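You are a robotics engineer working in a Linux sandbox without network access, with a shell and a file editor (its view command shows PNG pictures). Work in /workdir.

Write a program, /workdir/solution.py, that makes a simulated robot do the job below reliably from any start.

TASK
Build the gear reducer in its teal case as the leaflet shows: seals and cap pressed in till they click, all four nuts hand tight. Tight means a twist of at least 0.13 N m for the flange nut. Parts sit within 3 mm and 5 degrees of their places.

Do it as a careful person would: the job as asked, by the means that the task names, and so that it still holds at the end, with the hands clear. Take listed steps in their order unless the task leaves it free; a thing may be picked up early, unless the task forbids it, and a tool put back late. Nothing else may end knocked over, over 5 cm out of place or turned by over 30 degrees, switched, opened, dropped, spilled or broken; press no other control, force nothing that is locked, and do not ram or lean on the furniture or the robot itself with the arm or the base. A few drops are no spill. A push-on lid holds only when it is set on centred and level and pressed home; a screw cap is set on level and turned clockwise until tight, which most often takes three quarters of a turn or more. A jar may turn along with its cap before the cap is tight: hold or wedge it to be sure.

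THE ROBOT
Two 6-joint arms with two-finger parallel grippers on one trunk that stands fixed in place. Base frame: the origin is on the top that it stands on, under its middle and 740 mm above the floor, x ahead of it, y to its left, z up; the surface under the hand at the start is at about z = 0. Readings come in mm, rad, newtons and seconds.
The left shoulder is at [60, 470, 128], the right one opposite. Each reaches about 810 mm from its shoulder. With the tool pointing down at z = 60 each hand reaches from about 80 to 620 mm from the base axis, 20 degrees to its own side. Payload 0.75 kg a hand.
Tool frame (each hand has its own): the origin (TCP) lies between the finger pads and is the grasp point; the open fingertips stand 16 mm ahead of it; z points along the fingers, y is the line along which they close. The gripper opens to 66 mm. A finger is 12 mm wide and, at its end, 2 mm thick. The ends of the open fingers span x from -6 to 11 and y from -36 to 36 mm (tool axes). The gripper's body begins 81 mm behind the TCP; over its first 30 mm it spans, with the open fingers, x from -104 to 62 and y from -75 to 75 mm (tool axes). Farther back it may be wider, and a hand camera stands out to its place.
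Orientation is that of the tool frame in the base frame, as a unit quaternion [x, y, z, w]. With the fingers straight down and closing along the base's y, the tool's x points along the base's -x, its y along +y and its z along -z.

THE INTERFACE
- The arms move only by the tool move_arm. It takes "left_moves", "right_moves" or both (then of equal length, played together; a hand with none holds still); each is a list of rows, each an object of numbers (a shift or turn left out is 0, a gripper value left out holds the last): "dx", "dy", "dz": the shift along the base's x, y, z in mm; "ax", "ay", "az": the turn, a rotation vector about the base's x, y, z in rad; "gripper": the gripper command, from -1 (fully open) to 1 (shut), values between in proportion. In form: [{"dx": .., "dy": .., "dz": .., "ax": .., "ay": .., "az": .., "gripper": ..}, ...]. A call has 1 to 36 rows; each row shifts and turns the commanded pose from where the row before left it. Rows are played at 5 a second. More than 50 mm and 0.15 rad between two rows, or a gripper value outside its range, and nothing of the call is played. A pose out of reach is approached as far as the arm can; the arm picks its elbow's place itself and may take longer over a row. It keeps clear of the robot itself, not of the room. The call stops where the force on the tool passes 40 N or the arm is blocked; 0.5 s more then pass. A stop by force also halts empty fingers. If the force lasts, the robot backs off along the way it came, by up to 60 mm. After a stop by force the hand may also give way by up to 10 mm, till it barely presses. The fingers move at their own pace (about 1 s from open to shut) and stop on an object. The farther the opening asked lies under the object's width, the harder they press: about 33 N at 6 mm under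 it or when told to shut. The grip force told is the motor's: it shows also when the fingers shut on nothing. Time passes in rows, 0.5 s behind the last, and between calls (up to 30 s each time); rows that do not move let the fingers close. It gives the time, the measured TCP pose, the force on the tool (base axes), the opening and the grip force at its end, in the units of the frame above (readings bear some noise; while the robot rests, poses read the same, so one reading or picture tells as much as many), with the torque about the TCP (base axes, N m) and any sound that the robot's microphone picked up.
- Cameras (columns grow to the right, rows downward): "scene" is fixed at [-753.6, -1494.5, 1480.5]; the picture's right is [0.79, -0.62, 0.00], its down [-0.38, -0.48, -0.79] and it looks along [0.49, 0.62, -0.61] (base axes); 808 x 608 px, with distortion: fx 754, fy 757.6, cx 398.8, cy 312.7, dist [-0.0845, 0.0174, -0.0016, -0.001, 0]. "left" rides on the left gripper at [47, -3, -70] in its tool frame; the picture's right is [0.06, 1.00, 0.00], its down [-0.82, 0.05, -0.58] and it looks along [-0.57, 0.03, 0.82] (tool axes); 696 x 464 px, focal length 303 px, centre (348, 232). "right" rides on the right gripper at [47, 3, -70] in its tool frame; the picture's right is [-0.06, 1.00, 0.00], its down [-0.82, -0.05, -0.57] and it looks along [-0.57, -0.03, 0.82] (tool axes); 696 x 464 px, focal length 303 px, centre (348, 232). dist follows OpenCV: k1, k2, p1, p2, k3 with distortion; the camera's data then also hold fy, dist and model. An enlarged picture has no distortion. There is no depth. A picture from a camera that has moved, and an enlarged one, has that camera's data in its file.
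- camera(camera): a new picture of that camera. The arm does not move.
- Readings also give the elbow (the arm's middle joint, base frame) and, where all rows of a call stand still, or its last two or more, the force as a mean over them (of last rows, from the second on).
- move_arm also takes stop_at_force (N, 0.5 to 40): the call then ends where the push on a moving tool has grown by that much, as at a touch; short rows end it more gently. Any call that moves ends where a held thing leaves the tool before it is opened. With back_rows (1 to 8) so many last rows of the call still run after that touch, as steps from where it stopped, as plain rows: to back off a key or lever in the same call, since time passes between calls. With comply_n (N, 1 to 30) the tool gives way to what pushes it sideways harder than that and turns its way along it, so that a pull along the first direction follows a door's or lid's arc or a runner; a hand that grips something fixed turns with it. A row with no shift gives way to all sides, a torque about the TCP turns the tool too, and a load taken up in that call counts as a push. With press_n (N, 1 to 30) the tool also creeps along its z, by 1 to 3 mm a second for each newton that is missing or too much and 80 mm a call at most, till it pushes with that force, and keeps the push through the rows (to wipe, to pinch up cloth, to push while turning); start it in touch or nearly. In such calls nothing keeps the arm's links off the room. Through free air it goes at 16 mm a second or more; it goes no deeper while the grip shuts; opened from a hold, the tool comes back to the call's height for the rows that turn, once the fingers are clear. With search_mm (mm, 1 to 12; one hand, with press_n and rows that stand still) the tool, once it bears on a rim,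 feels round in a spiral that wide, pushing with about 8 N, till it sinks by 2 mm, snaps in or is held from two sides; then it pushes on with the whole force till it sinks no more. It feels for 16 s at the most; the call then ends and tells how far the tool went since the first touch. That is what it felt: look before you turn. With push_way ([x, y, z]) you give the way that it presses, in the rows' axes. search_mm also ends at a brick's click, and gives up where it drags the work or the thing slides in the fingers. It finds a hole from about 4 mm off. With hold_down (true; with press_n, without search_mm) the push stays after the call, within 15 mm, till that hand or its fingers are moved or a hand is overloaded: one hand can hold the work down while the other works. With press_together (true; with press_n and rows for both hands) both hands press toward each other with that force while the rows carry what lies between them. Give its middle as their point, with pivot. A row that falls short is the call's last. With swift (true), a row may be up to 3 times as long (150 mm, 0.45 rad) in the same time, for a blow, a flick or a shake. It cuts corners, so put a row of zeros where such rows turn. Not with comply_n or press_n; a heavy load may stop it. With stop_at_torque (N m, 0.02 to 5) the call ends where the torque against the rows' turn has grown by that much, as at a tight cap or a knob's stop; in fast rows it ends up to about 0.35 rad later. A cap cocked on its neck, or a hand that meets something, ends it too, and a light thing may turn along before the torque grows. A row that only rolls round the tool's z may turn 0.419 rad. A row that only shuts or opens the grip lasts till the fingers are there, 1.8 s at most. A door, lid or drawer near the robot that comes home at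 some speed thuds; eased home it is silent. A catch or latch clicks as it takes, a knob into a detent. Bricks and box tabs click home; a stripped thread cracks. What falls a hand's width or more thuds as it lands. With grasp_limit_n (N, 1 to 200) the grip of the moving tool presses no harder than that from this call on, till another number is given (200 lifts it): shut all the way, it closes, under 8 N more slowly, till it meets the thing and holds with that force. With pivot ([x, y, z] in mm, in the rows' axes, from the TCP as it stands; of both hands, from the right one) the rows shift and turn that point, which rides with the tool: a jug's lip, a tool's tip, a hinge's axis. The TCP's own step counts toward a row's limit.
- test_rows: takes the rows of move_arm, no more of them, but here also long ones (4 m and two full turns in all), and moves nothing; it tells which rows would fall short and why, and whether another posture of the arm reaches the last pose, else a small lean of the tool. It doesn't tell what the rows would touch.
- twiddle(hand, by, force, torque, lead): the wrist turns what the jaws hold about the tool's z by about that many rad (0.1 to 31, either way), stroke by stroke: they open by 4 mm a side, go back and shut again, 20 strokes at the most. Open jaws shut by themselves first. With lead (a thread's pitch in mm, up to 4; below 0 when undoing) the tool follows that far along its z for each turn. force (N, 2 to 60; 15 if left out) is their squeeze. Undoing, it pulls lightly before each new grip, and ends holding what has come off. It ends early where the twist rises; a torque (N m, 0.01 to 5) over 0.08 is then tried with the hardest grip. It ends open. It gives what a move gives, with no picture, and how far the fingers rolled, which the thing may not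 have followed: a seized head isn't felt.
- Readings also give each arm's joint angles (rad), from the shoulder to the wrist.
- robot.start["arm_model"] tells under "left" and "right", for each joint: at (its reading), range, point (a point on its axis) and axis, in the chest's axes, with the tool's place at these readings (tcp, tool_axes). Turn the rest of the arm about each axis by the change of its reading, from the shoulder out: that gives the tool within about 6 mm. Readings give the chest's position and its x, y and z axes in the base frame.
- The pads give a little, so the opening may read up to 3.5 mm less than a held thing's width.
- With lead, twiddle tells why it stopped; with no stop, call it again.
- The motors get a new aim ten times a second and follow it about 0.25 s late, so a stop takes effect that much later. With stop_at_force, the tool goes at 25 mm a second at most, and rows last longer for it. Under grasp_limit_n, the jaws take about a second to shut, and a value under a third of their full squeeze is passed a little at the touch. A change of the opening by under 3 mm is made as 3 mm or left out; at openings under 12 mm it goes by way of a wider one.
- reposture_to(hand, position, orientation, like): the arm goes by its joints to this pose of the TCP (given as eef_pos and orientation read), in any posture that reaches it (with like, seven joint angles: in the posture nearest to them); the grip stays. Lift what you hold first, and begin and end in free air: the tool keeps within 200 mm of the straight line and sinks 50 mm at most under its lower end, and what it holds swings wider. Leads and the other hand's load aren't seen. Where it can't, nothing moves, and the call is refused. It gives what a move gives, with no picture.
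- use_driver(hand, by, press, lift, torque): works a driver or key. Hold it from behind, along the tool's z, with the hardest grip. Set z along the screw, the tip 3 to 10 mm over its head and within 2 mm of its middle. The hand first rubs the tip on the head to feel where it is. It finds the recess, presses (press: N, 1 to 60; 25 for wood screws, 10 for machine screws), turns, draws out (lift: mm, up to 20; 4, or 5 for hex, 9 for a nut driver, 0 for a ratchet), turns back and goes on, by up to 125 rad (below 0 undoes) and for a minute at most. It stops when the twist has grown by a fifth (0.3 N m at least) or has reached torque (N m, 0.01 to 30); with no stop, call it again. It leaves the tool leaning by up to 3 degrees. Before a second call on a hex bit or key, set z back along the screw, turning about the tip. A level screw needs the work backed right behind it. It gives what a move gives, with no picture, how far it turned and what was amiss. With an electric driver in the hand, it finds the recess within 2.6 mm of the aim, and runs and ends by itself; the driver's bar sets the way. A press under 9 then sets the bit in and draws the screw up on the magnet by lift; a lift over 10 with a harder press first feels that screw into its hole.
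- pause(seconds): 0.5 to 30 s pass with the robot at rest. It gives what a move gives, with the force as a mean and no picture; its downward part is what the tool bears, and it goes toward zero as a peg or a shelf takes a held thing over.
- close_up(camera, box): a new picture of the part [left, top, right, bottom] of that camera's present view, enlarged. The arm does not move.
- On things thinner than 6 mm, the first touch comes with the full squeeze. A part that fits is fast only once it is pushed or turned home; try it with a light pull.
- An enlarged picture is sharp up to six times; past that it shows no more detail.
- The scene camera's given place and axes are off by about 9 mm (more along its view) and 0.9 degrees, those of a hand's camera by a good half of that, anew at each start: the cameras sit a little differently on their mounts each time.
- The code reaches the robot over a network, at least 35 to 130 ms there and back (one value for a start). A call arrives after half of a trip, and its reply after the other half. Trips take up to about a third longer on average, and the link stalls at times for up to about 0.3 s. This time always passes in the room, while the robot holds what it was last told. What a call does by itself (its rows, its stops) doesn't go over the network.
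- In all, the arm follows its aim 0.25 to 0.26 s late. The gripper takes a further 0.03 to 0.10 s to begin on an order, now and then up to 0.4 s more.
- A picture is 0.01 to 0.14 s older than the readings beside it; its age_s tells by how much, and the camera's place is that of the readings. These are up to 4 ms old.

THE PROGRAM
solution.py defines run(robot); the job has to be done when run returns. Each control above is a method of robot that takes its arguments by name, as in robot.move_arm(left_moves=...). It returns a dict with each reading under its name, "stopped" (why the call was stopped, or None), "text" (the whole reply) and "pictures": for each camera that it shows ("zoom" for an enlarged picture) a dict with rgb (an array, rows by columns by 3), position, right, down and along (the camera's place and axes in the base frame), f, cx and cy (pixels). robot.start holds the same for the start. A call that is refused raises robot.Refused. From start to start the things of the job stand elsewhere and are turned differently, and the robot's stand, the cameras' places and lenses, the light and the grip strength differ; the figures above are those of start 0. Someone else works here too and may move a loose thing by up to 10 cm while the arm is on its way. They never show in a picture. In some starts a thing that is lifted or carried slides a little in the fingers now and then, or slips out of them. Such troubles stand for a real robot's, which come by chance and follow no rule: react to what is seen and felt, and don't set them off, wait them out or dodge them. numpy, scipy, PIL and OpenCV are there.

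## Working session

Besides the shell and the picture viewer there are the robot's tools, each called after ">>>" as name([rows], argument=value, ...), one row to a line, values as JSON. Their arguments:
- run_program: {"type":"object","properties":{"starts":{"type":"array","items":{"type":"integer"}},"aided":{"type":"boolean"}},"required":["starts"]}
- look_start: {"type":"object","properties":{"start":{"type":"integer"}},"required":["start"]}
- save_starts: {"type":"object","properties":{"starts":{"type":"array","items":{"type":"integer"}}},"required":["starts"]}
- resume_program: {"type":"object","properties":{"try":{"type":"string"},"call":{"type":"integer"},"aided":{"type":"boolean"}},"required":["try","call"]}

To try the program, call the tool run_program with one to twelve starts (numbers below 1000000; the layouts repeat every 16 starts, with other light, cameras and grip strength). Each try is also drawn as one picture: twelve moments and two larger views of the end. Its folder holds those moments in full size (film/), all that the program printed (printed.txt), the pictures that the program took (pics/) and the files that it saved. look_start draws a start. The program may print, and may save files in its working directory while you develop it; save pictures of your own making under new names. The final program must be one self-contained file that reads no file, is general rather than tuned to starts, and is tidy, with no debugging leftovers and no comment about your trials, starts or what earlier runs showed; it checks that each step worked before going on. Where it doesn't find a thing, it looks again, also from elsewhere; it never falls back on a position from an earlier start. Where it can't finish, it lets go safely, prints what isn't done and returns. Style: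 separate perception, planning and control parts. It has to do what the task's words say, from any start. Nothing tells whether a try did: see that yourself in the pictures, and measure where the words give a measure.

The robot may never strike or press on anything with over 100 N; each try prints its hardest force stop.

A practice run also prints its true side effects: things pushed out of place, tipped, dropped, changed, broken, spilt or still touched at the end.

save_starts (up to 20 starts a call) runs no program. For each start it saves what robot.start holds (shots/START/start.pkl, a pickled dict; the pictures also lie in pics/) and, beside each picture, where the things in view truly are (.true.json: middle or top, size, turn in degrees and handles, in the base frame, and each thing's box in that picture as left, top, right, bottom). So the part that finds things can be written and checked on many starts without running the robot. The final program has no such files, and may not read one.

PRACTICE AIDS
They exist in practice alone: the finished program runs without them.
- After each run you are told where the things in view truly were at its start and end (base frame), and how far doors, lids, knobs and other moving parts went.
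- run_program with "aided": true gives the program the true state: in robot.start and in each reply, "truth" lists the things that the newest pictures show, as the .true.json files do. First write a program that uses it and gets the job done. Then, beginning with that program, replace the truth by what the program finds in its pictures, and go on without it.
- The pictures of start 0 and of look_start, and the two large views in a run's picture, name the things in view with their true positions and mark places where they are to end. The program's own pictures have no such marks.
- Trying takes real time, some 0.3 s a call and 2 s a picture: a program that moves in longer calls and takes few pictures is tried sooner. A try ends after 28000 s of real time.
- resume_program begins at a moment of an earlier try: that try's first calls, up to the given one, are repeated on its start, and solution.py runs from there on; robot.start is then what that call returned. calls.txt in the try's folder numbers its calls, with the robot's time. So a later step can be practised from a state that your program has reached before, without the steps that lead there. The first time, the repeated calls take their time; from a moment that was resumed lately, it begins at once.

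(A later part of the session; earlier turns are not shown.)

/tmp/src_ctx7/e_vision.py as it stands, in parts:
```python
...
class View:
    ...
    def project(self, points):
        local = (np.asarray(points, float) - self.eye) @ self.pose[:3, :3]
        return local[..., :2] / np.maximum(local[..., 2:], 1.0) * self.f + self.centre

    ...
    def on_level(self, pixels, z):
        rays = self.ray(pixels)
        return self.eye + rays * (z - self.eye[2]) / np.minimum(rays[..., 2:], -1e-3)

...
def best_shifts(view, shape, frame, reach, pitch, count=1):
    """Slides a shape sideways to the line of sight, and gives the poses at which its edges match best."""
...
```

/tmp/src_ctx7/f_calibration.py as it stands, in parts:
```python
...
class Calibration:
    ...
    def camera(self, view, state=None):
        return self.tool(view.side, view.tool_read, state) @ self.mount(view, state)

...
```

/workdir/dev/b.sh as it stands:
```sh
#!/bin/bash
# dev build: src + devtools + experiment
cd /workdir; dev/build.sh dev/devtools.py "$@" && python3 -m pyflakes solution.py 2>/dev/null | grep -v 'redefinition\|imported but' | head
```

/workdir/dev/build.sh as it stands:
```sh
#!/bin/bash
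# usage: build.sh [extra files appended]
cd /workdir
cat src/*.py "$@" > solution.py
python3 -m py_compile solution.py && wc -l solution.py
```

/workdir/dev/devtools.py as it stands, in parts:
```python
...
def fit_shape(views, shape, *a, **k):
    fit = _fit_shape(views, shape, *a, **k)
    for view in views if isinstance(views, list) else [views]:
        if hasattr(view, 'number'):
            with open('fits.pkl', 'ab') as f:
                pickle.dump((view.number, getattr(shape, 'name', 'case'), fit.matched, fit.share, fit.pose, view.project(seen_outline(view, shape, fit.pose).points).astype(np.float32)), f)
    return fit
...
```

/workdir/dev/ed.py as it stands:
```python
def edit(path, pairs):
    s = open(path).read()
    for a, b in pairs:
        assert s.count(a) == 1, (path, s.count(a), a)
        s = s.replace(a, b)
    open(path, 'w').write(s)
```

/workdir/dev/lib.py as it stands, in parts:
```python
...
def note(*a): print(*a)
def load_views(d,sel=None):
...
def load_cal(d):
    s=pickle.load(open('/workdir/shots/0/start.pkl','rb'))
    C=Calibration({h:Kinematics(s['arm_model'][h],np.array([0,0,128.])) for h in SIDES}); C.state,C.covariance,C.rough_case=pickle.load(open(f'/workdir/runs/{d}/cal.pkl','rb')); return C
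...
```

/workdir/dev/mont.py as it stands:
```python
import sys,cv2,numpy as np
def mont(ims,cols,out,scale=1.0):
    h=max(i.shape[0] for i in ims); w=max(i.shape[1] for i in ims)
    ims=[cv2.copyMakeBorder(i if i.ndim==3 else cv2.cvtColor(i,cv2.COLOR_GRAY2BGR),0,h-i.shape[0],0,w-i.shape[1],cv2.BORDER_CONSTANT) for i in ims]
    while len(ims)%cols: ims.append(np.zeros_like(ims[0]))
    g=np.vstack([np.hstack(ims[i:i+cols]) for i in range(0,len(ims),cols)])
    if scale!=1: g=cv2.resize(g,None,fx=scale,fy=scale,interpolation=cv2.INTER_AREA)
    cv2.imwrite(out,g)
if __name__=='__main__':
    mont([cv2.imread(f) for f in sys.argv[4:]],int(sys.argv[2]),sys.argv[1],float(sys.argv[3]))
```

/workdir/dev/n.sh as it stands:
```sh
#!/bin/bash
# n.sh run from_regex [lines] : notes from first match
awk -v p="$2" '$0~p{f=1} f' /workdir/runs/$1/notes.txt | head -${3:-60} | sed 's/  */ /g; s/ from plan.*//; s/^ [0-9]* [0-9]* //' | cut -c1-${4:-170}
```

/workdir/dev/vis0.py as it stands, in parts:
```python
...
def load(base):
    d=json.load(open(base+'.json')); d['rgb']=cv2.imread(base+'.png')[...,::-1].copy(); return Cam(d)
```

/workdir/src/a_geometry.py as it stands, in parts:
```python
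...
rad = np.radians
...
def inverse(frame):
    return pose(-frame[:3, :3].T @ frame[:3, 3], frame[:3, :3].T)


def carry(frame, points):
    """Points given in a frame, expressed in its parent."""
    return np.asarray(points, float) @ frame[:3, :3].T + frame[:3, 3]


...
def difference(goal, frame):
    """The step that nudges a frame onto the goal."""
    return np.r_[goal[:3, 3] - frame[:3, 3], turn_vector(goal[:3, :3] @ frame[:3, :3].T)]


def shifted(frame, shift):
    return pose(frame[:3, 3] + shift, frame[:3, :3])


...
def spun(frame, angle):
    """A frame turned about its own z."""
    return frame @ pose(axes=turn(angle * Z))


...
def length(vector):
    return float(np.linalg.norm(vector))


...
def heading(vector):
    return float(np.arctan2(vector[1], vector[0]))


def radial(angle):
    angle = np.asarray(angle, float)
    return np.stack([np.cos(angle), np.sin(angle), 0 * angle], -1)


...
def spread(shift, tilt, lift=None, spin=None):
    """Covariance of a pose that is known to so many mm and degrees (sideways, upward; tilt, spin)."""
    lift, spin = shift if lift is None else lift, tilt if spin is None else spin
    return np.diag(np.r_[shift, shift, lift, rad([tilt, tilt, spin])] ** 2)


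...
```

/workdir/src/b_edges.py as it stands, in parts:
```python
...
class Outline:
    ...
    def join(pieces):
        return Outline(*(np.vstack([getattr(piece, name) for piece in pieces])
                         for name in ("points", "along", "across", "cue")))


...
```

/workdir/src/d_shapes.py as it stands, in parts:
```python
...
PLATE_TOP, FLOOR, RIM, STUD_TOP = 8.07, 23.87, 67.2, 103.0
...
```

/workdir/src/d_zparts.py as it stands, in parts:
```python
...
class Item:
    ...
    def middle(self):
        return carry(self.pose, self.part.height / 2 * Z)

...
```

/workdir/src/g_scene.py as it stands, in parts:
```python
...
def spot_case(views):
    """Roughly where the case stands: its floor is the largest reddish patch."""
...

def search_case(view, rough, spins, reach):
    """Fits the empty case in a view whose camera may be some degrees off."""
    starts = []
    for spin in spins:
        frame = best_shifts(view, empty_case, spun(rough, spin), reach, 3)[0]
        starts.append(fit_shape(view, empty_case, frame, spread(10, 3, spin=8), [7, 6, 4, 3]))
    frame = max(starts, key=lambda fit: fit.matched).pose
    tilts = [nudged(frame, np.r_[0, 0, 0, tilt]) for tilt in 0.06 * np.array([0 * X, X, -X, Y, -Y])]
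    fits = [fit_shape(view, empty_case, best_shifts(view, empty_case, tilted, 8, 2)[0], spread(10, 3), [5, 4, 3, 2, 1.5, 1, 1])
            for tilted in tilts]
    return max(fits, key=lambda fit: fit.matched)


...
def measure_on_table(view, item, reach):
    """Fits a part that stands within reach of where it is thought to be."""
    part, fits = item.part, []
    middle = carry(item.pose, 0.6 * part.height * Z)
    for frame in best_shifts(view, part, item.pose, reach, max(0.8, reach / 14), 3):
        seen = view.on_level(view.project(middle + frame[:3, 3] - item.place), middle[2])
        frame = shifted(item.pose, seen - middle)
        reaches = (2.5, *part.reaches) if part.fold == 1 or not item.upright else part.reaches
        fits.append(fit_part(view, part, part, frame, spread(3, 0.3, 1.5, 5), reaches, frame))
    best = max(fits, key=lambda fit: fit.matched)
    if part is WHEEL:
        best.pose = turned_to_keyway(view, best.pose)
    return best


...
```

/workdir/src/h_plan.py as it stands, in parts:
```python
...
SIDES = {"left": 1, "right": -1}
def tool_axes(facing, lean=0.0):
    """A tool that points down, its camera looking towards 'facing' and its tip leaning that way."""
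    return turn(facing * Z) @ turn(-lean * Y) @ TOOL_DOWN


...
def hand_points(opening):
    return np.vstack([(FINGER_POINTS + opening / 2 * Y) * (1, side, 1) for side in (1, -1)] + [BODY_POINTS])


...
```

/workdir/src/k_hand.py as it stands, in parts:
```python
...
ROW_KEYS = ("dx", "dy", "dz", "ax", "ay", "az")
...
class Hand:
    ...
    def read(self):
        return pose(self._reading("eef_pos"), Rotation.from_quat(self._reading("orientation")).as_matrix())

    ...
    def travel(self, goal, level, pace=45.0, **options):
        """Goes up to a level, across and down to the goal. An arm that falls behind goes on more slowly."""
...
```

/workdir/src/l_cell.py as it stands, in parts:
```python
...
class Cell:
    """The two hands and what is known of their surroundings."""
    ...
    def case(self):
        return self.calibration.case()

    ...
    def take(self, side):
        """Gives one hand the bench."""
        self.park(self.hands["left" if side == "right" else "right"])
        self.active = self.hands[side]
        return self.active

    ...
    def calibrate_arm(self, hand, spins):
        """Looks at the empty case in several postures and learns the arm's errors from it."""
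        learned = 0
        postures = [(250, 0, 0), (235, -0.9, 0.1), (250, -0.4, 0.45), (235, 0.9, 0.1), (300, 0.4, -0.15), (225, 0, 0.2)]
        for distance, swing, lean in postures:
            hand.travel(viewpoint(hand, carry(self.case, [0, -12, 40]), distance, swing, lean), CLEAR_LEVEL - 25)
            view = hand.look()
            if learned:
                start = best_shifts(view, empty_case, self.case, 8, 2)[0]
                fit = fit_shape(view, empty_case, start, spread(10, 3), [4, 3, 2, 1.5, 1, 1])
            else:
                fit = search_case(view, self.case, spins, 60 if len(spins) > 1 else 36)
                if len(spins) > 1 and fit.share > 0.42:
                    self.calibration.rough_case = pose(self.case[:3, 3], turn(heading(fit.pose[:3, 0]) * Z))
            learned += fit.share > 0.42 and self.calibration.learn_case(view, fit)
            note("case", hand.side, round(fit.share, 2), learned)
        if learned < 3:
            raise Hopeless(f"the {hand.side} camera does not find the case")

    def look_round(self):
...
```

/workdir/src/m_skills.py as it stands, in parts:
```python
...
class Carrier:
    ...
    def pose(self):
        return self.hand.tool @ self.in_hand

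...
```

```bash
cd /workdir; python - <<'E'
exec(open('/workdir/dev/ed.py').read())
edit('src/g_scene.py', [('''    starts = []
    for spin in spins:
        frame = best_shifts(view, empty_case, spun(rough, spin), reach, 3)[0]
        starts.append(fit_shape(view, empty_case, frame, spread(10, 3, spin=8), [7, 6, 4, 3]))
''','''    starts = []
    for spin in spins:
        frame = spun(rough, spin)
        for share in (1, 0.5):
            frame = slid_on_table(view, frame, best_shifts(view, empty_case, frame, share * reach, 3)[0], RIM / 2)
        starts.append(fit_shape(view, empty_case, frame, spread(10, 3, spin=8), [7, 6, 4, 3]))
'''),
('''def search_case(''','''def slid_on_table(view, frame, seen, height):
    """A frame moved on its own level until its point at this height appears where that of another frame does."""
    point = carry(frame, height * Z)
    return shifted(frame, view.on_level(view.project(carry(seen, height * Z)), point[2]) - point)


def search_case('''),
('''    middle = carry(item.pose, 0.6 * part.height * Z)
    for frame in best_shifts(view, part, item.pose, reach, max(0.8, reach / 14), 3):
        seen = view.on_level(view.project(middle + frame[:3, 3] - item.place), middle[2])
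        frame = shifted(item.pose, seen - middle)
''','''    for seen in best_shifts(view, part, item.pose, reach, max(0.8, reach / 14), 3):
        frame = slid_on_table(view, item.pose, seen, 0.6 * part.height)
''')])
E
cat > dev/t_c53.py <<'E'
exec(open('/workdir/dev/lib.py').read())
rng=np.random.default_rng(0)
for d in sys.argv[1:]:
    C=load_cal(d); out=[]
    V=load_views(d,lambda e:e['tag']=='round' and e['f']<400 and e['side']=='right')[:3]
    for v in V:
        good=v.pose@inverse(C.camera(v))@C.case()
        r=spot_case([v]); t=time.time()
        if r is None: out.append('nospot'); continue
        f=search_case(v,pose(r),np.arange(0,2*np.pi,rad(15)),45)
        out.append('%s %.2f %.0f %.0fs'%((r-good[:3,3])[:2].round(),f.share,length((f.pose-good)[:3,3]),time.time()-t))
    print(d,' | '.join(out),flush=True)
E
(python dev/t_c53.py $(cd runs; ls -d 048*) > /tmp/a.txt &); python dev/t_c53.py $(cd runs; ls -d 045* | grep -v t36); sleep 20; cat /tmp/a.txt
```

```text
045_start32 [ -5. -28.] 0.71 0 2s | [  0. -20.] 0.63 0 3s | [ 21. -27.] 0.69 0 2s
045_start33 [ -1. -25.] 0.79 0 2s | [  2. -19.] 0.66 1 2s | [ 19. -27.] 0.76 0 2s
045_start39 [ -6. -28.] 0.72 0 2s | [  1. -19.] 0.64 0 2s | [ 22. -26.] 0.71 0 3s
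045_start43 [ -3. -27.] 0.66 0 3s | [  2. -19.] 0.62 0 2s | [ 20. -27.] 0.67 0 2s
045_start44 [ -1. -26.] 0.76 0 2s | [  5. -18.] 0.68 1 2s | [ 20. -27.] 0.72 0 2s
045_start46 [ -0. -31.] 0.81 0 3s | [  1. -19.] 0.68 0 2s | [ 19. -27.] 0.75 0 2s
045_start47 [ -3. -34.] 0.66 0 3s | [  7. -21.] 0.59 0 2s | [ 19. -26.] 0.63 0 2s
048_start36 [ -2. -27.] 0.64 0 3s | [  5. -21.] 0.61 0 2s | [ 21. -26.] 0.66 0 2s
048_start46 [ -1. -30.] 0.82 0 2s | [  2. -19.] 0.69 0 2s | [ 19. -27.] 0.74 1 3s
048_start47 [ -2. -29.] 0.65 0 2s | [  6. -21.] 0.61 1 2s | [ 20. -26.] 0.60 0 2s
048_start48 [ -5. -28.] 0.81 0 2s | [  0. -20.] 0.66 1 2s | [ 20. -27.] 0.71 0 2s
048_start49 [ -1. -29.] 0.80 0 2s | [  2. -19.] 0.70 1 2s | [ 19. -28.] 0.71 0 2s
048_start50 [ -4. -26.] 0.78 0 2s | [  1. -19.] 0.65 0 2s | [ 20. -27.] 0.70 0 2s
048_start51 [ -2. -28.] 0.70 0 2s | [  1. -19.] 0.64 0 3s | [ 20. -27.] 0.73 0 2s
048_start53 [ -2. -26.] 0.69 1 3s | [  6. -32.] 0.73 1 2s | [ 20. -22.] 0.65 2 2s
048_start54 [ -3. -29.] 0.70 0 2s | [  1. -20.] 0.66 1 2s | [ 20. -27.] 0.69 0 2s
048_start56 [ -1. -28.] 0.58 0 2s | [  5. -20.] 0.56 0 2s | [ 20. -27.] 0.58 0 2s
```

```bash
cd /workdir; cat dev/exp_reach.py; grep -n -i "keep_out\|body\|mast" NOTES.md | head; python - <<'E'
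exec(open('/workdir/dev/ed.py').read())
edit('src/l_cell.py', [('''        for distance, swing, lean in postures:
            hand.travel(''','''        for distance, swing, lean in 2 * postures:
            hand.travel('''),
('''                fit = search_case(view, self.case, spins, 60 if len(spins) > 1 else 36)
''','''                fit = search_case(view, self.case, spins)
'''),
('''            note("case", hand.side, round(fit.share, 2), learned)
''','''            note("case", hand.side, round(fit.share, 2), learned)
            if learned == len(postures):
                return
''')])
edit('src/g_scene.py', [('''def search_case(view, rough, spins, reach):
    """Fits the empty case in a view whose camera may be some degrees off."""
    starts = []
    for spin in spins:
        frame = spun(rough, spin)
        for share in (1, 0.5):
            frame = slid_on_table(view, frame, best_shifts(view, empty_case, frame, share * reach, 3)[0], RIM / 2)
''','''def search_case(view, rough, spins):
    """Fits the empty case in a view whose camera may be some degrees off."""
    starts, spot = [], spot_case([view])
    for spin in spins:
        frame = spun(rough if spot is None else pose(spot, rough[:3, :3]), spin)
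        for reach in (48, 24):
            frame = slid_on_table(view, frame, best_shifts(view, empty_case, frame, reach, 3)[0], RIM / 2)
''')])
E
cat > dev/t_c53.py <<'E'
exec(open('/workdir/dev/lib.py').read())
for d in sys.argv[1:]:
    C=load_cal(d); out=[]
    V=load_views(d,lambda e:e['tag']=='round' and e['f']<400 and e['side']=='left')[:3]
    for v in V:
        good=v.pose@inverse(C.camera(v))@C.case(); t=time.time()
        f=search_case(v,C.case(),[0.0])
        out.append('%s %.2f %.0f %.0fs'%((spot_case([v])-good[:3,3])[:2].round(),f.share,length((f.pose-good)[:3,3]),time.time()-t))
    print(d,' | '.join(out),flush=True)
E
python dev/t_c53.py $(cd runs; ls -d 048* 045* | grep -v '045_start36\|t53')
```

```text
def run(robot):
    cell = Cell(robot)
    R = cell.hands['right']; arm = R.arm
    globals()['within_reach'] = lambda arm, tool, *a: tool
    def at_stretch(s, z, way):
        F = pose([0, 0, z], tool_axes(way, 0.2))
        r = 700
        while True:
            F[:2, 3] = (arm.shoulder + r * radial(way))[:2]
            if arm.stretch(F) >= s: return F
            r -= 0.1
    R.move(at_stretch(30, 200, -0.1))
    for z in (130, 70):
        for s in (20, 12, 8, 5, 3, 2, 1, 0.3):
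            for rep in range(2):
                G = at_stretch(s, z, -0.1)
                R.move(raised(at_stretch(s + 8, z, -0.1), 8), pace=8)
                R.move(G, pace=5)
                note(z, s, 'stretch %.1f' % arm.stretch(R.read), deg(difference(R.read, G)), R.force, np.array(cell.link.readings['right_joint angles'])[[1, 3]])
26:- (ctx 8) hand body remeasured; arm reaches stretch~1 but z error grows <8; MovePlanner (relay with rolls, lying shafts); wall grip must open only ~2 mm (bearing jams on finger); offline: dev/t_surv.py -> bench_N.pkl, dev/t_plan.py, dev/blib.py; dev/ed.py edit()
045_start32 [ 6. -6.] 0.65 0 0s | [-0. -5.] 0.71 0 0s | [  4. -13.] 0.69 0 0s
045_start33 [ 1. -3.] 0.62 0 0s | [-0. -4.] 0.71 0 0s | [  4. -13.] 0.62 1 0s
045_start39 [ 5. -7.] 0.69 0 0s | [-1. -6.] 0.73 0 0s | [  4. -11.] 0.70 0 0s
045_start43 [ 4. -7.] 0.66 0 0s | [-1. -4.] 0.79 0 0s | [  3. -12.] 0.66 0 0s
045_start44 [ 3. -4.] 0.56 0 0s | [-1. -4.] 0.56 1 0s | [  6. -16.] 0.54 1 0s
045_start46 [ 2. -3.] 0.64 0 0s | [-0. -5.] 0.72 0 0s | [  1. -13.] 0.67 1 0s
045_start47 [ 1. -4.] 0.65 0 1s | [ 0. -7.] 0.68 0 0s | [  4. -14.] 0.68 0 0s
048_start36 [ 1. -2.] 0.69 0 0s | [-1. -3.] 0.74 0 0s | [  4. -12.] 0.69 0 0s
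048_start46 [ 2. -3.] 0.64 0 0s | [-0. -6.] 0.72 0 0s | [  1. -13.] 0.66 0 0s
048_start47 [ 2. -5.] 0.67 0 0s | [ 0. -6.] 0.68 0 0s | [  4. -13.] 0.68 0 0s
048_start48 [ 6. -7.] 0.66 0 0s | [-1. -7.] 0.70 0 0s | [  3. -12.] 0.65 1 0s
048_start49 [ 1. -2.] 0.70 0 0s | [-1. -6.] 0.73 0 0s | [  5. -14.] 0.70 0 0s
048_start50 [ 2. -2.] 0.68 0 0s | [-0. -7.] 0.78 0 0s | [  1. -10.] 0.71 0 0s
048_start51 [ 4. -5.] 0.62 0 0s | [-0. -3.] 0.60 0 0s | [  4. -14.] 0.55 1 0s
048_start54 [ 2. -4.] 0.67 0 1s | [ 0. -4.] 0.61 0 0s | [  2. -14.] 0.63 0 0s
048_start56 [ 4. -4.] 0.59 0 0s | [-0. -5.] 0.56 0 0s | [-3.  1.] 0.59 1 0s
```

```bash
cd /workdir; cat > dev/exp_mast.py <<'E'

def run(robot):
    import re
    cell = Cell(robot); out = []
    for side in ('left', 'right'):
        hand = cell.take(side); s = SIDES[side]
        hand.travel(pose([240, 60 * s, 200], tool_axes(-s * 1.0)), 200)
        first = True
        for z, lean in ((20, 0), (20, 0.3), (110, 0), (200, 0)):
            for ang in (-25, 0, 30, 70) if z == 20 and not lean else (-10, 40):
                way = radial(rad(ang) * s)
                for roll in range(-150, 151, 30):
                    start = 200 * way + z * Z
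                    facing = heading(100 * way - hand.arm.shoulder) + rad(roll)
                    G = pose(start, tool_axes(facing, lean))
                    mid = pose(start, tool_axes(heading(100 * way - hand.arm.shoulder), 0))
                    rows = [dict(zip(ROW_KEYS, map(float, difference(mid, hand.read)))), dict(zip(ROW_KEYS, map(float, difference(G, mid))))]
                    rows += [dict(dx=float(-5 * way[0]), dy=float(-5 * way[1]))] * 32
                    r = robot.test_rows(**{side + '_moves': rows})
                    t = r['text']
                    if first: note(t[:1500]); first = False
                    out.append((side, z, lean, ang, roll, facing, t))
    pickle.dump(out, open('mast.pkl', 'wb'))
E
dev/b.sh dev/exp_mast.py
```

```text
2806 solution.py
```

>>> run_program(starts=[0], aided=true)

```text
start 0: the program ran to its end; ended at 20 s after 224 calls; force stops 0; side effects: none; picture: runs/049_start0/film.png
truly, at the start (base frame, mm): small ball bearing middle [320.0, -500.0, 6.0], turned 29.0 degrees; small ball bearing middle [129.0, -61.0, 6.0], turned 150.0 degrees; large ball bearing middle [55.0, -235.0, 6.0], turned 141.0 degrees; small ball bearing middle [335.0, -432.0, 6.0], turned 107.0 degrees; small ball bearing middle [477.0, -429.0, 6.0], turned -178.0 degrees; large ball bearing middle [297.0, -250.0, 6.0], turned 170.0 degrees; hollow output shaft middle [386.0, -248.0, 44.0], turned -135.0 degrees; input pinion shaft middle [422.0, -361.0, 52.0], turned 72.0 degrees; layshaft gear middle [606.0, -290.0, 34.0], turned -9.0 degrees; bronze output wheel middle [259.0, 91.0, 13.0], turned 167.0 degrees; spacer sleeve middle [314.0, 197.0, 8.0], turned -45.0 degrees; green gasket middle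 [305.0, 344.0, 11.0], turned -90.0 degrees; gear case cover middle [475.0, 251.0, 12.0], turned -90.0 degrees; small oil seal middle [233.0, -8.0, 4.0], turned 39.0 degrees; blind cap middle [387.0, -166.0, 4.0], turned -168.0 degrees; large oil seal middle [331.0, -339.0, 4.0], turned -169.0 degrees
truly, at the end (base frame, mm): small ball bearing middle [320.0, -500.0, 6.0], turned 29.0 degrees; small ball bearing middle [129.0, -61.0, 6.0], turned 150.0 degrees; large ball bearing middle [55.0, -235.0, 6.0], turned 141.0 degrees; small ball bearing middle [335.0, -432.0, 6.0], turned 107.0 degrees; small ball bearing middle [477.0, -429.0, 6.0], turned -178.0 degrees; large ball bearing middle [297.0, -250.0, 6.0], turned 170.0 degrees; hollow output shaft middle [386.0, -248.0, 44.0], turned -135.0 degrees; input pinion shaft middle [422.0, -361.0, 52.0], turned 72.0 degrees; layshaft gear middle [606.0, -290.0, 34.0], turned -9.0 degrees; bronze output wheel middle [259.0, 91.0, 13.0], turned 167.0 degrees; spacer sleeve middle [314.0, 197.0, 8.0], turned -45.0 degrees; green gasket middle [305.0, 344.0, 11.0], turned -90.0 degrees; gear case cover middle [475.0, 251.0, 12.0], turned -90.0 degrees; small oil seal middle [233.0, -8.0, 4.0], turned 39.0 degrees; blind cap middle [387.0, -166.0, 4.0], turned -168.0 degrees; large oil seal middle [331.0, -339.0, 4.0], turned -169.0 degrees
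```

```bash
cd /workdir; head -c 1800 runs/049_start0/notes.txt; echo; python - <<'E'
import pickle,re
out=pickle.load(open('runs/049_start0/mast.pkl','rb'))
line={}
for side,z,lean,ang,roll,facing,t in out:
    m=re.findall(r'row (\d+): ([^;]*); short by ([\d.]+)',t)
    body=[(int(a),float(c)) for a,b,c in m if 'body' in b]
    line.setdefault((side,z,lean,ang),[]).append('%4d'%(200-5*(body[0][0]-2)+body[0][1]) if body else ('   -' if not m else '   ?'))
for k,v in line.items(): print('%-26s'%(k,),' '.join(v))
E
```

```text
   3    4 c2 p0 left hand would fall short: row 27, 28, 29, 30, 31, 32, 33, 34 (row 27: the arm would meet the robot's body; short by 4.0 mm and 0.0 rad; no clear posture reaches the last pose from here)
  39   15 c4 p0 right hand would fall short: row 23, 24, 25, 26, 27, 28, 29, 30, 31, 32, 33, 34 (row 23: the arm would meet the robot's body; short by 7.0 mm and 0.0 rad; no clear posture reaches the last pose from here)

('left', 20, 0, -25)         79  111   92   97  101  102   82   79   77  100  101
('left', 20, 0, 0)           96   81  110   77  100  100  100   77   80   82  102
('left', 20, 0, 30)          99   95   96  111   75   96   99   98   76   79   79
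('left', 20, 0, 70)          90   99  100   86  119  102   86   98  100   90   80
('left', 20, 0.3, -10)       88   67   66   82   99  106  106  110  112  103  109
('left', 20, 0.3, 40)       102   96   78   66   63   86   97  104   97  116   97
('left', 110, 0, -10)        46   69   81    -   58   61   53    -   49    -   61
('left', 110, 0, 40)         65   56   68   85    -   58   63   61   45   52    -
('left', 200, 0, -10)         -    -   51    -    -    -    -    -    -    -    -
('left', 200, 0, 40)          -    -   53   52    -    -    -    -    -    -    -
('right', 20, 0, -25)       102  102   78   83   79  103  102  101   83  116   77
('right', 20, 0, 0)         106   88   80   77  101  105  105   84  116   97  100
('right', 20, 0, 30)         88   83   81  103  105  106   85  119  103  101  106
('right', 20, 0, 70)         85   96  109  109   98  109  129   95  108  109  100
('right', 20, 0.3, -10)     109  104  109  116  103  109  102   85   72   73   85
('right', 20, 0.3, 40)       94  119   98  116  105   94   67   75   77  102  107
('right', 110, 0, -10)       63   51   47   45   54   63   62   45   84   77   43
('right', 110, 0, 40)         -   54   51   64   69   65    -   94   78   59   71
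('right', 200, 0, -10)        -    -    -    -    -    -    -    -   56    -    -
('right', 200, 0, 40)         -    -    -    -    -    -    -   58   61    -    -
```

```bash
cd /workdir; cat > dev/t_mast.py <<'E'
exec(open('/workdir/dev/lib.py').read())
import re
out=pickle.load(open('runs/049_start0/mast.pkl','rb'))
P=[]
for side,z,lean,ang,roll,facing,t in out:
    m=re.findall(r'row (\d+): ([^;]*); short by ([\d.]+)',t)
    body=[(int(a),float(c)) for a,b,c in m if 'body' in b]
    if body:
        r=200-5*(body[0][0]-2)+body[0][1]
        P.append((side,z,lean,ang,roll,carry(pose(r*radial(rad(ang)*SIDES[side])+z*Z,tool_axes(facing,lean)),hand_points(66))))
for cx in (0,-10,-20,-30):
    d=np.array([np.hypot(p[-1][:,0]-cx,p[-1][:,1]).min() for p in P]); zz=np.array([p[1] for p in P])
    print(cx,[np.percentile(d[zz==z],[0,10,50,90,100]).round() for z in (20,110,200)])
line={}
for p in P:
    k=np.hypot(p[-1][:,0]+10,p[-1][:,1]); line.setdefault(p[:4],[]).append('%4d'%k.min())
for k,v in line.items(): print('%-26s'%(k,),' '.join(v))
E
python dev/t_mast.py
```

```text
0 [array([ 1.,  5., 24., 35., 49.]), array([ 0.,  1.,  3., 12., 23.]), array([2., 2., 4., 5., 6.])]
-10 [array([ 1., 13., 31., 42., 53.]), array([ 1.,  2.,  4., 18., 24.]), array([ 2.,  2.,  4., 11., 14.])]
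-20 [array([ 2., 20., 39., 51., 60.]), array([ 2.,  3.,  7., 20., 27.]), array([ 1.,  3.,  5., 11., 14.])]
-30 [array([10., 24., 48., 61., 70.]), array([ 1.,  7., 15., 24., 35.]), array([ 1.,  1.,  4., 11., 13.])]
('left', 20, 0, -25)         26    7   21   30   34   37   40   25   28   40   34
('left', 20, 0, 0)           31   16    7   26   32   33   42   29   27   41   38
('left', 20, 0, 30)          31   30   19    7   27   27   31   40   25   25   40
('left', 20, 0, 70)          32   25   27   32    9   15   21   24   27   46   21
('left', 20, 0.3, -10)       47    0    2   40   42   36   29   23   26   29   38
('left', 20, 0.3, 40)        33   45   24    3    9   45   30   24   26   31   13
('left', 110, 0, -10)         4    2    2    3    1   17    2    1
('left', 110, 0, 40)          3    5   18    3    4    2    6   14    2
('left', 200, 0, -10)         2
('left', 200, 0, 40)          6    2
('right', 20, 0, -25)        35   42   29   29   38   38   35   34   17   12   25
('right', 20, 0, 0)          41   46   27   29   42   38   37   30   13   22   35
('right', 20, 0, 30)         47   29   30   44   37   37   33   15   22   36   38
('right', 20, 0, 70)         26   51   36   35   31   17   18   38   34   35   40
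('right', 20, 0.3, -10)      38   30   23   29   27   39   44   42    3    1   45
('right', 20, 0.3, 40)       12   34   27   36   38   52   11    3   23   50   38
('right', 110, 0, -10)        2   18    0    4   18    1    1    7    4    4    3
('right', 110, 0, 40)         1   17    7    0    5    2   24    3    2
('right', 200, 0, -10)        2
('right', 200, 0, 40)         4   14
```

```bash
cd /workdir; awk '/^#(480|483|484) /{f=1;n=0} f{print; n++} n>18{f=0}' runs/048_start54/replies.txt | grep "^#\|right_joint\|right_eef\|right_ori" | cut -c1-200; python - <<'E'
exec(open('/workdir/dev/lib.py').read())
a=load_cal('048_start54').arms['right']; print(a.low,a.high)
E
rm -f pics/a.png; python dev/show.py 048_start54 152,153,155,156,157,184,185,202,241 3 0.8
```

```text
#480 {'right_moves': 1} 
right_eef_pos: [132.5, -140.2, 19.4]
right_orientation: [-0.39, 0.841, -0.173, -0.334]
right_joint angles: [1.227, 0.621, 0.0, 1.571, 0.218, 1.693, 0.298]
#483 {'right_moves': 26} 
right_eef_pos: [132.3, -140.8, 204.3]
right_orientation: [-0.387, 0.841, -0.174, -0.337]
right_joint angles: [1.223, 0.391, 0.0, 1.3, 0.272, 2.185, 0.433]
#484 {'right_moves': 27} 
right_eef_pos: [132.3, -141.0, 205.8]
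right_orientation: [-0.386, 0.841, -0.173, -0.336]
right_joint angles: [1.223, 0.391, 0.0, 1.297, 0.271, 2.189, 0.435]
[-3.05 -1.82  0.03 -3.05 -1.83 -3.05] [3.05 1.22 3.11 3.05 2.2  3.05]
9
```

View /workdir/pics/a.png

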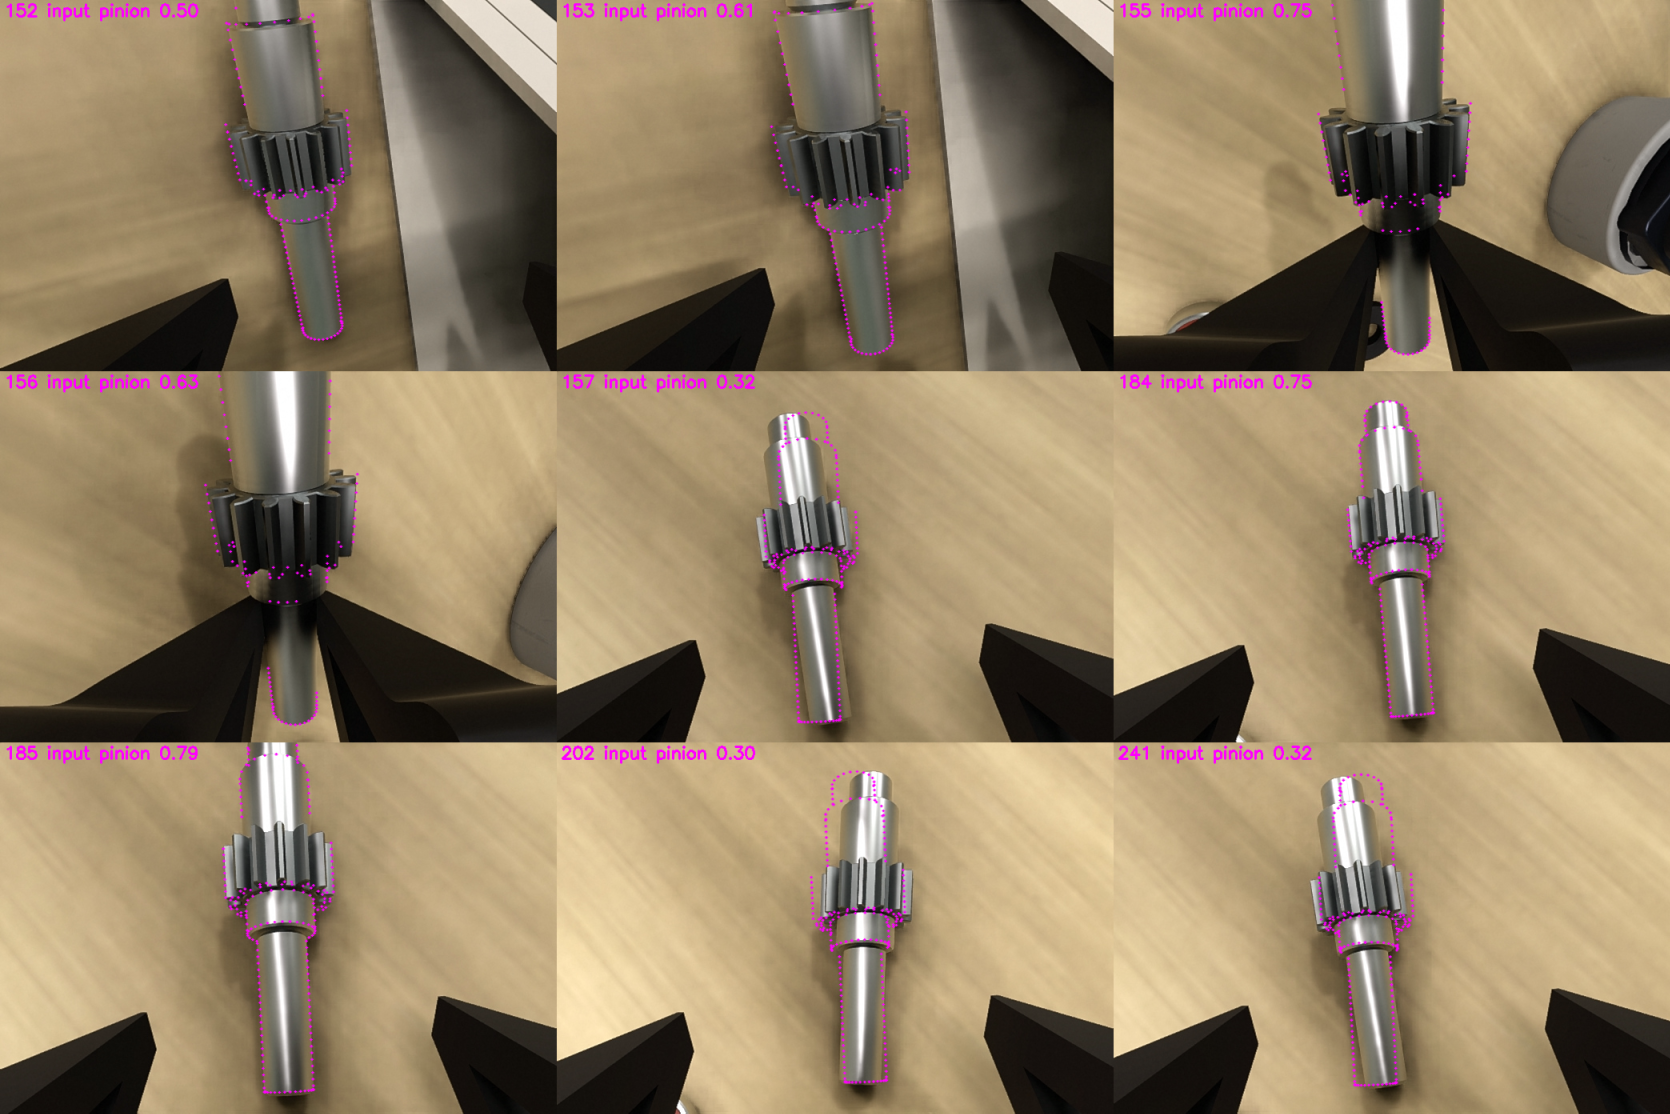

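```bash
cd /workdir; dev/n.sh 048_start46 "CHECKPOINT wheel" 150 150 | grep -v "in hand\|   go\| go " | cut -c1-130
```

```text
c237 p109 CHECKPOINT wheel 237
c239 p110 key 0.073 262.0
c241 p111 key 0.388 76.6
c243 p112 key 0.294 74.7
c243 p112 PLAN wheel [202.22 140.96 0.45] left 0.0 [-20. 0. 100. 100.] 22 True
c247 p113 sight wheel 0.67 [-1.07 0.16 1.71 0. -0.15 -0.15]
c250 p114 sight wheel 0.67 [ 0.2 -0.03 -0.23 -0.08 -0.1 -0.01]
c254 p114 at grasp [-1.18 1.23 0.3 0.19 0.13 0.24]
c255 p114 gripped 38.5 38.4
c260 p117 case seen 0.68 125 [ 0.07 0.44 -0.11 -0.04 0.01 0.02]
c263 p119 case seen 0.72 145 [ 0.12 0.29 0.21 -0.01 0.03 0.02]
c265 p119 low 70.5 [0. 0.] [ 0.69 -0.15 67.47 -0.01 -0.4 0.32] [ 4.2 -8.5 -3.6] 0.4
c269 p119 low 23.0 [0. 0.] [ 0.24 0.06 20.43 0.13 -0.46 0.25] [ 4.5 -5.9 -3.3] 0.7
c272 p119 low 15.5 [0. 0.] [ 0.6 -0.53 19.57 -0.54 -0.73 0.43] [ 2.9 -1.4 2.1] 6.1
c277 p120 low 23.0 [0. 0.] [ 0.73 0.25 18.84 -0.56 -0.82 0.45] [ 3.4 -6.1 -2.8] 1.2
c281 p120 low 15.5 [0. 0.] [ 1.08 -0.41 19.91 -1.4 -1.03 0.86] [ 1.7 -1.3 3.8] 7.8
c285 p121 low 23.0 [0. 0.] [ 0.77 0.24 23.59 -0.32 -0.73 0.75] [ 3.6 -6.1 -2.6] 1.4
c288 p121 low 15.5 [0. 0.] [ 1.15 -0.31 19.76 -1.08 -1.01 0.54] [ 1.9 -3.9 1.4] 5.4
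c292 p122 low 23.0 [0.5 0. ] [ 1. 0.53 23.4 -0.65 -0.95 0.57] [-0.1 -0.8 -2.3] 1.7
c293 p122 low 15.5 [0.5 0. ] [ 1.35 0.61 20.09 -0.63 -0.93 0.68] [ 0. -0.3 4.3] 8.3
c297 p123 low 15.5 [-0.44 0.41] [ 0.84 -0.51 19.9 -1. -0.91 0.59] [ 1.3 -1.4 9.1] 13.1
c300 p125 case seen 0.66 233 [ 0.59 0.47 0.52 0.05 -0.02 -0.01]
c302 p125 low 23.0 [ 0.06 -0.7 ] [ 0.41 -0.1 24.01 -0.3 -0.44 0.5 ] [ 0.1 -2.2 -2.4] 1.6
c303 p125 low 15.5 [ 0.06 -0.7 ] [ 0.61 -0.2 19.77 -0.22 -0.49 0.7 ] [ 0.8 -0.4 2. ] 6.0
c309 p126 low 15.5 [0.49 0.63] [ 1.02 -1.04 19.56 -1.29 -1.21 0.7 ] [ 2.2 -2.6 2.2] 6.2
c315 p127 low 23.0 [-0.89 -0.16] [ 0.61 -0.07 23.54 -0.8 -1.13 0.41] [ 2.6 -4.4 -3.5] 0.5
c319 p127 low 15.5 [-0.89 -0.16] [ 0.78 -1.01 19.61 -1.54 -1.31 0.6 ] [ 1.7 -1.9 3. ] 7.0
c325 p128 low 23.0 [ 0.84 -0.54] [ 0.83 -0.72 21.93 -0.7 -0.68 0.61] [ 2.2 -4. -2.1] 1.9
c328 p128 low 15.5 [ 0.84 -0.54] [ 0.68 -1.02 19.38 -0.88 -0.97 0.79] [ 0.3 -1.5 4.4] 8.4
c334 p129 low 23.0 [-0.29 1.06] [ 0.55 -0.26 23.37 -1.66 -1.21 1.01] [ 1.7 -4.7 -0.4] 3.6
c338 p129 low 15.5 [-0.29 1.06] [ 0.93 -1.18 19.55 -1.98 -1.01 1.08] [-6.2 9.2 5.3] 9.3
c343 p130 low 15.5 [-0.55 -1.07] [ 0.8 -0.86 20.56 -0.44 -0.62 0.63] [ 2.2 -3.4 1.4] 5.4
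c346 p132 case seen 0.66 236 [ 0.83 0.24 0.82 0. 0.01 -0. ]
c349 p132 low 23.0 [1.22 0.45] [ 0.78 -0.21 19.81 -0.6 -0.74 0.89] [0.1 0.7 3.3] 7.3
c351 p132 low 15.5 [1.22 0.45] [ 0.66 -1.14 19.57 -1.02 -0.79 0.84] [ 0.5 -0.3 10.7] 14.7
c355 p133 low 15.5 [-1.29 0.53] [-0.47 0.5 19.5 -0.59 -0.87 0.8 ] [1.1 0. 5.9] 9.9
c359 p134 low 23.0 [ 0.64 -1.36] [ 0.45 -0.53 22.03 0.17 -0.73 0.53] [-1.2 2. -2.7] 1.3
c360 p134 low 15.5 [ 0.64 -1.36] [ 0.4 -1.57 19.52 -0.58 -0.74 0.76] [ 1.6 -0.3 7.6] 11.6
c364 p135 low 15.5 [0.48 1.53] [ 0.07 0.07 19.6 -1.01 -1. 0.65] [ 0.7 -0.1 9.3] 13.3
c367 p136 low 23.0 [-1.47 -0.85] [-0.38 0.01 20.06 0.21 -0.38 0.56] [ 3.4 -6.4 -4. ] 0.0
c370 p136 low 15.5 [-1.47 -0.85] [ 0.34 -1.02 19.54 -1.1 -0.99 0.77] [ 2. -2.7 1.4] 5.4
c375 p137 low 15.5 [ 1.76 -0.39] [ 0.63 -0.35 19.48 -1.18 -0.81 0.49] [ 1.1 -2.6 1.9] 5.9
c378 p139 case seen 0.7 244 [ 0.75 0.48 0.72 0. -0. -0.01]
c381 p139 low 23.0 [-1.09 1.55] [-0.47 1.24 22.99 -1.02 -0.79 0.52] [-3.4 5.1 -4.8] -0.8
c383 p139 low 15.5 [-1.09 1.55] [-0.1 0.56 20. -0.97 -1.17 0.78] [1.4 0.9 5.9] 9.9
c386 p140 >> stopped in row 6 (left hand): the arm was blocked; the commanded pose is now the measured one 
c393 p142 low 0.0 [0. 0.] [-1.34 0.28 -0.25 -0.74 -0.45 -0.1 ] [ 1. -3.2 -5.2] -2.1
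c395 p142 TROUBLE Trouble('the wheel does not enter its place')
c398 p143 key 0.071 260.6
c400 p144 key 0.127 86.4
1001 539 c402 p145 key 0.377 92.7
1003 541 c404 p146 key 0.357 93.1
1004 541 c404 p146 PLAN wheel [201.35 141.08 1.93] left 0.0 [-20. 0. 90. 90.] 23 True
1013 552 c408 p147 sight wheel 0.72 [-1.56 0.29 0.39 -0.02 0.09 -0.22]
1016 555 c411 p148 sight wheel 0.69 [-0.1 -0.21 -0.35 -0.06 -0.14 -0.06]
1018 558 c413 p148 at grasp [ 0.71 1.1 0.78 -0.25 -0.31 0.07]
1019 559 c414 p148 gripped 38.5 38.4
1030 568 c419 p151 case seen 0.74 200 [ 0.14 0.57 -0.21 -0.03 -0.08 -0. ]
1033 570 c422 p153 case seen 0.66 139 [ 0.05 0.26 0.22 -0.1 0.04 0.03]
1036 574 c424 p153 low 70.5 [0. 0.] [-0.33 0.64 66.61 0.43 0.25 0.02] [ 0.8 -0.7 -3.6] -1.9
1039 576 c425 p153 low 23.0 [0. 0.] [-0.2 1.61 19.14 0.76 0.23 0.1 ] [ 2.5 -4.3 -2.5] -0.8
1042 578 c426 p153 low 15.5 [0. 0.] [-0.3 2. 10.11 0.67 0.16 0.27] [ 4.7 -6.7 -2. ] -0.3
1044 580 c427 p153 low 0.0 [0. 0.] [ 0.17 0.51 0.79 -0.31 0.01 0.57] [ 2.7 -2.9 6.9] 8.6
1044 580 c427 p153 ENTERED 0
1050 592 c433 p154 case seen 0.76 841 [-0.04 0.09 0.26 0.01 -0.31 -0.13]
1051 592 c434 p155 INSPECT wheel 0.8 281 [-1.18 -0.18 3.89 -0.21 0.15 0.72]
1051 592 c434 p155 TRUTH bronze output wheel [ 1. -55.] t0 y94.0 z[32.0, 58.0]
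1051 592 c434 p155 CHECKPOINT sleeve 434
1054 592 c434 p155 PLAN sleeve [79.81 20.95 -0.74] right 0.0 [-8. 0. 50. 50.] 29 True
1058 598 c437 p156 sight sleeve 0.96 [-0.53 0.53 -0.95 -0.02 -0.04 0. ]
1060 600 c440 p157 sight sleeve 0.89 [-0.13 -0.01 -0.02 -0.01 -0.05 0. ]
1063 606 c444 p157 at grasp [-0.5 1.87 1.5 -0.23 -0.14 0.1 ]
1064 607 c445 p157 gripped 30.5 32.2
1071 612 c450 p160 case seen 0.73 480 [ 0.23 0.07 -0.06 -0.03 -0.21 0.01]
1074 614 c453 p162 case seen 0.71 327 [ 0.21 -0.03 0.48 0.02 -0.09 0.04]
1079 619 c456 p162 low 44.5 [0. 0.] [-0.43 0.23 44.4 0.58 -0.03 0.07] [4.4 5.1 0.6] -0.1
1084 622 c457 p162 low 2.0 [0. 0.] [-0.77 0.14 3.07 0.53 0.08 0.13] [1.1 2.4 1.6] 0.9
1084 622 c457 p162 ENTERED 0
1088 627 c462 p163 case seen 0.74 853 [ 0.22 0.12 0.06 0.04 -0.32 -0.1 ]
1089 627 c463 p164 INSPECT sleeve 0.82 66 [ 0.11 0.54 -1.7 -0.73 -0.18 -0. ]
1089 627 c463 p164 TRUTH spacer sleeve [ 2. -56.] t0 y159.0 z[58.0, 74.0]
1089 627 c463 p164 CHECKPOINT layshaft 463
1089 627 c463 p164 PLAN layshaft [ 580.25 -331.57 0.47] right 0.0 [ 0. 0. 10. 60.] 39 True
1094 632 c466 p165 sight layshaft 0.76 [-0.16 0.25 -1.08 0.1 -0.14 -0.02]
1096 634 c469 p166 sight layshaft 0.74 [-0.05 0.17 0.17 0.04 -0.14 0.02]
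1098 638 c471 p166 at grasp [ 1.57 -1.24 -0.29 -0.11 -0.01 -0.16]
1099 639 c472 p166 gripped 19.2 20
1109 648 c477 p169 case seen 0.71 206 [-0.17 0.35 -0.5 0.06 -0.1 -0.09]
1112 650 c480 p171 case seen 0.55 165 [-0.41 0.48 -0.47 0.03 -0.11 -0.05]
```

```bash
cd /workdir; grep -h -B3 -A12 "left the tool" runs/048_start49/notes.txt | sed 's/  */ /g' | cut -c1-190; grep -c . runs/048*/notes.txt; grep -h "ENTERED" runs/048*/notes.txt | awk '{print $NF}' | sort -n | uniq -c | tr '\n' ';'
```

```text
 593 334 c247 p97 sight sleeve 0.88 [-0.07 0.1 0.33 0.04 -0.01 -0. ]
 596 340 c251 p97 at grasp [ 0.93 0.25 -0.21 0.28 -0.27 0.12]
 597 340 c252 p97 gripped 30.8 32.2
 598 342 c253 p97 >> stopped in row 6 (right hand): the held thing left the tool; the commanded pose is now the measured one 
 600 347 c255 p97 TROUBLE Missing('the right hand has lost its part')
 702 376 c295 p123 STOCK [('cover', [479.0, 260.0, -0.0], [0.99, 0.91]), ('gasket', [308.0, 352.0, 11.0], [1.0, 0.98]), ('cap', [399.0, -194.0, -0.0], [0.99, 0.77]), ('large bearing', [198.0
 703 376 c295 p123 PLAN sleeve [240.58 -60.02 -0.93] right 0.0 [ 0. 0. 70. 50.] 33 True
 720 411 c299 p124 sight sleeve 0.9 [ 0.25 2.13 0.58 0.07 -0.03 -0.01]
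 721 414 c302 p125 sight sleeve 0.84 [-0.18 0.06 0.29 0.04 -0.01 -0. ]
 724 418 c305 p125 at grasp [-0.13 -0.18 0.83 0.41 -0.14 0.46]
 725 418 c306 p125 gripped 30.8 32.2
 727 420 c308 p126 in hand 0.78 73 [-0.76 -0.3 -0.2 0.24 -0.5 -0.05] [ 0.18 -0.29 0.71 0.19 0.04 0.09]
 730 423 c310 p127 in hand 0.82 78 [-0.08 -0.07 0.24 0.04 0.01 -0. ] [ 0.1 -0.37 0.95 0.23 0.05 0.09]
 731 423 c311 p128 case seen 0.74 602 [-0.07 0.08 0.61 0.17 -0.29 -0.07]
 733 425 c312 p128 go 64.0 [0. 0.] [-0.59 -2.06 61.28 0.03 -0.26 0.39] [4. 4.3 1.4]
 733 425 c313 p129 in hand 0.87 82 [ 0.1 0.15 0.18 0. -0.01 0. ] [ 0.2 -0.22 1.12 0.23 0.04 0.09]
--
1030 663 c504 p184 at grasp [-0.85 0.07 0.4 -0.23 -0.06 0.01]
1032 664 c505 p184 gripped 45.8 47.0
1034 666 c507 p185 in hand 0.9 121 [ 0.06 -0.16 -0.47 0.02 0.55 0.04] [-0.84 -0.16 -0.49 0.1 0.56 0.04]
1036 668 c508 p185 >> stopped in row 5 (right hand): the held thing left the tool; the commanded pose is now the measured one 
1038 671 c510 p185 TROUBLE Missing('the right hand has lost its part')
1082 701 c550 p211 STOCK [('cap', [398.0, -193.0, 0.0], [0.98, 0.81]), ('large bearing', [199.0, -421.0, -1.0], [0.97, 0.95]), ('small bearing', [99.0, -189.0, -1.0], [1.0, 0.96]), ('small b
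1082 701 c550 p211 PLAN large bearing [ 198.53 -420.97 -0.6 ] right 0.0 [-12. 0. 20. 140.] 33 True
1088 714 c554 p212 sight large bearing 0.86 [-2.27 2.2 0.1 -0.02 0.01 0. ]
1090 716 c557 p213 sight large bearing 0.88 [-0.15 0.11 -0.02 -0. 0.01 -0. ]
1093 721 c561 p213 at grasp [ 0.58 -0.48 0.59 -0.03 -0.03 0.47]
1094 723 c562 p213 gripped 46.2 47.0
1096 725 c564 p214 in hand 0.87 119 [ 0.53 -0.06 -0.18 -0.03 0.44 -0.03] [ 0.69 -0.06 0.46 -0.16 0.46 0.42]
1102 730 c566 p215 in hand 0.87 120 [ 0.4 -0.27 0.29 0.16 0.03 0.1 ] [ 1.08 -0.33 0.75 -0. 0.49 0.52]
1103 730 c567 p216 case seen 0.83 259 [-0.49 -0.3 -0.85 -0.18 0.02 -0.05]
1105 732 c568 p216 go 46.5 [0. 0.] [-2.03 -1.1 43.77 -0.25 -0.05 0.12] [3.8 5.7 0.3]
1105 732 c569 p217 in hand 0.84 116 [-0.2 0.17 -0.02 0.05 -0.13 0.08] [ 0.89 -0.15 0.73 0.04 0.36 0.6 ]
--
1182 781 c607 p225 sight small bearing 0.9 [ 0.01 -0.18 0.44 0.07 -0.02 0. ]
1183 784 c609 p225 at grasp [ 0.26 -0.23 -0.4 0.03 0.2 -0.14]
1184 785 c610 p225 gripped 33.6 35.0
1185 787 c611 p225 >> stopped in row 6 (right hand): the held thing left the tool; the commanded pose is now the measured one 
1188 791 c613 p225 TROUBLE Missing('the right hand has lost its part')
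1227 821 c653 p251 STOCK [('cap', [399.0, -194.0, 0.0], [0.99, 0.79]), ('small bearing', [99.0, -192.0, -1.0], [0.99, 0.98]), ('small bearing', [84.0, -128.0, -1.0], [0.99, 0.94]), ('large s
1229 821 c653 p251 PLAN small bearing [ 84.5 -128.18 -1.2 ] right 0.0 [ 8. 0. 90. 50.] 35 True
1236 836 c657 p252 sight small bearing 0.9 [-1.63 2.98 1.06 0.1 -0.02 0. ]
1238 838 c660 p253 sight small bearing 0.93 [-0.3 -0.43 0.65 0.09 -0.01 0.01]
1240 842 c663 p253 at grasp [ 0.65 -1.09 -0.99 -0.08 -0.3 -0.08]
1242 844 c664 p253 gripped 33.6 35.0
1244 846 c666 p254 in hand 0.96 124 [-0.8 -0.43 -0.08 0.08 -0.87 -0.02] [-1.22 -0.4 -0.82 -0.3 -1.02 -0.06]
1248 850 c668 p255 in hand 0.83 110 [ 0.17 0.11 2.6 0.12 0.59 -0.09] [-1.06 -0.28 1.78 -0.18 -0.42 -0.15]
1249 850 c669 p256 case seen 0.76 329 [-0. 0. -1.26 -0.01 0.07 -0.06]
1250 852 c670 p256 go 33.0 [0. 0.] [-0.88 0.05 33.94 0.5 0.08 0.19] [-1.4 -1.7 0.8]
1251 852 c671 p257 in hand 0.78 105 [-0.2 -0.23 0.5 0.13 -0.32 -0.02] [-1.26 -0.51 2.28 -0.06 -0.75 -0.17]
runs/048_start36/notes.txt:380
runs/048_start46/notes.txt:508
runs/048_start47/notes.txt:455
runs/048_start48/notes.txt:425
runs/048_start49/notes.txt:456
runs/048_start50/notes.txt:419
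runs/048_start51/notes.txt:431
runs/048_start53/notes.txt:13
runs/048_start54/notes.txt:318
runs/048_start56/notes.txt:387
    103 0;     13 1;      1 2;      2 4;      1 5;
```

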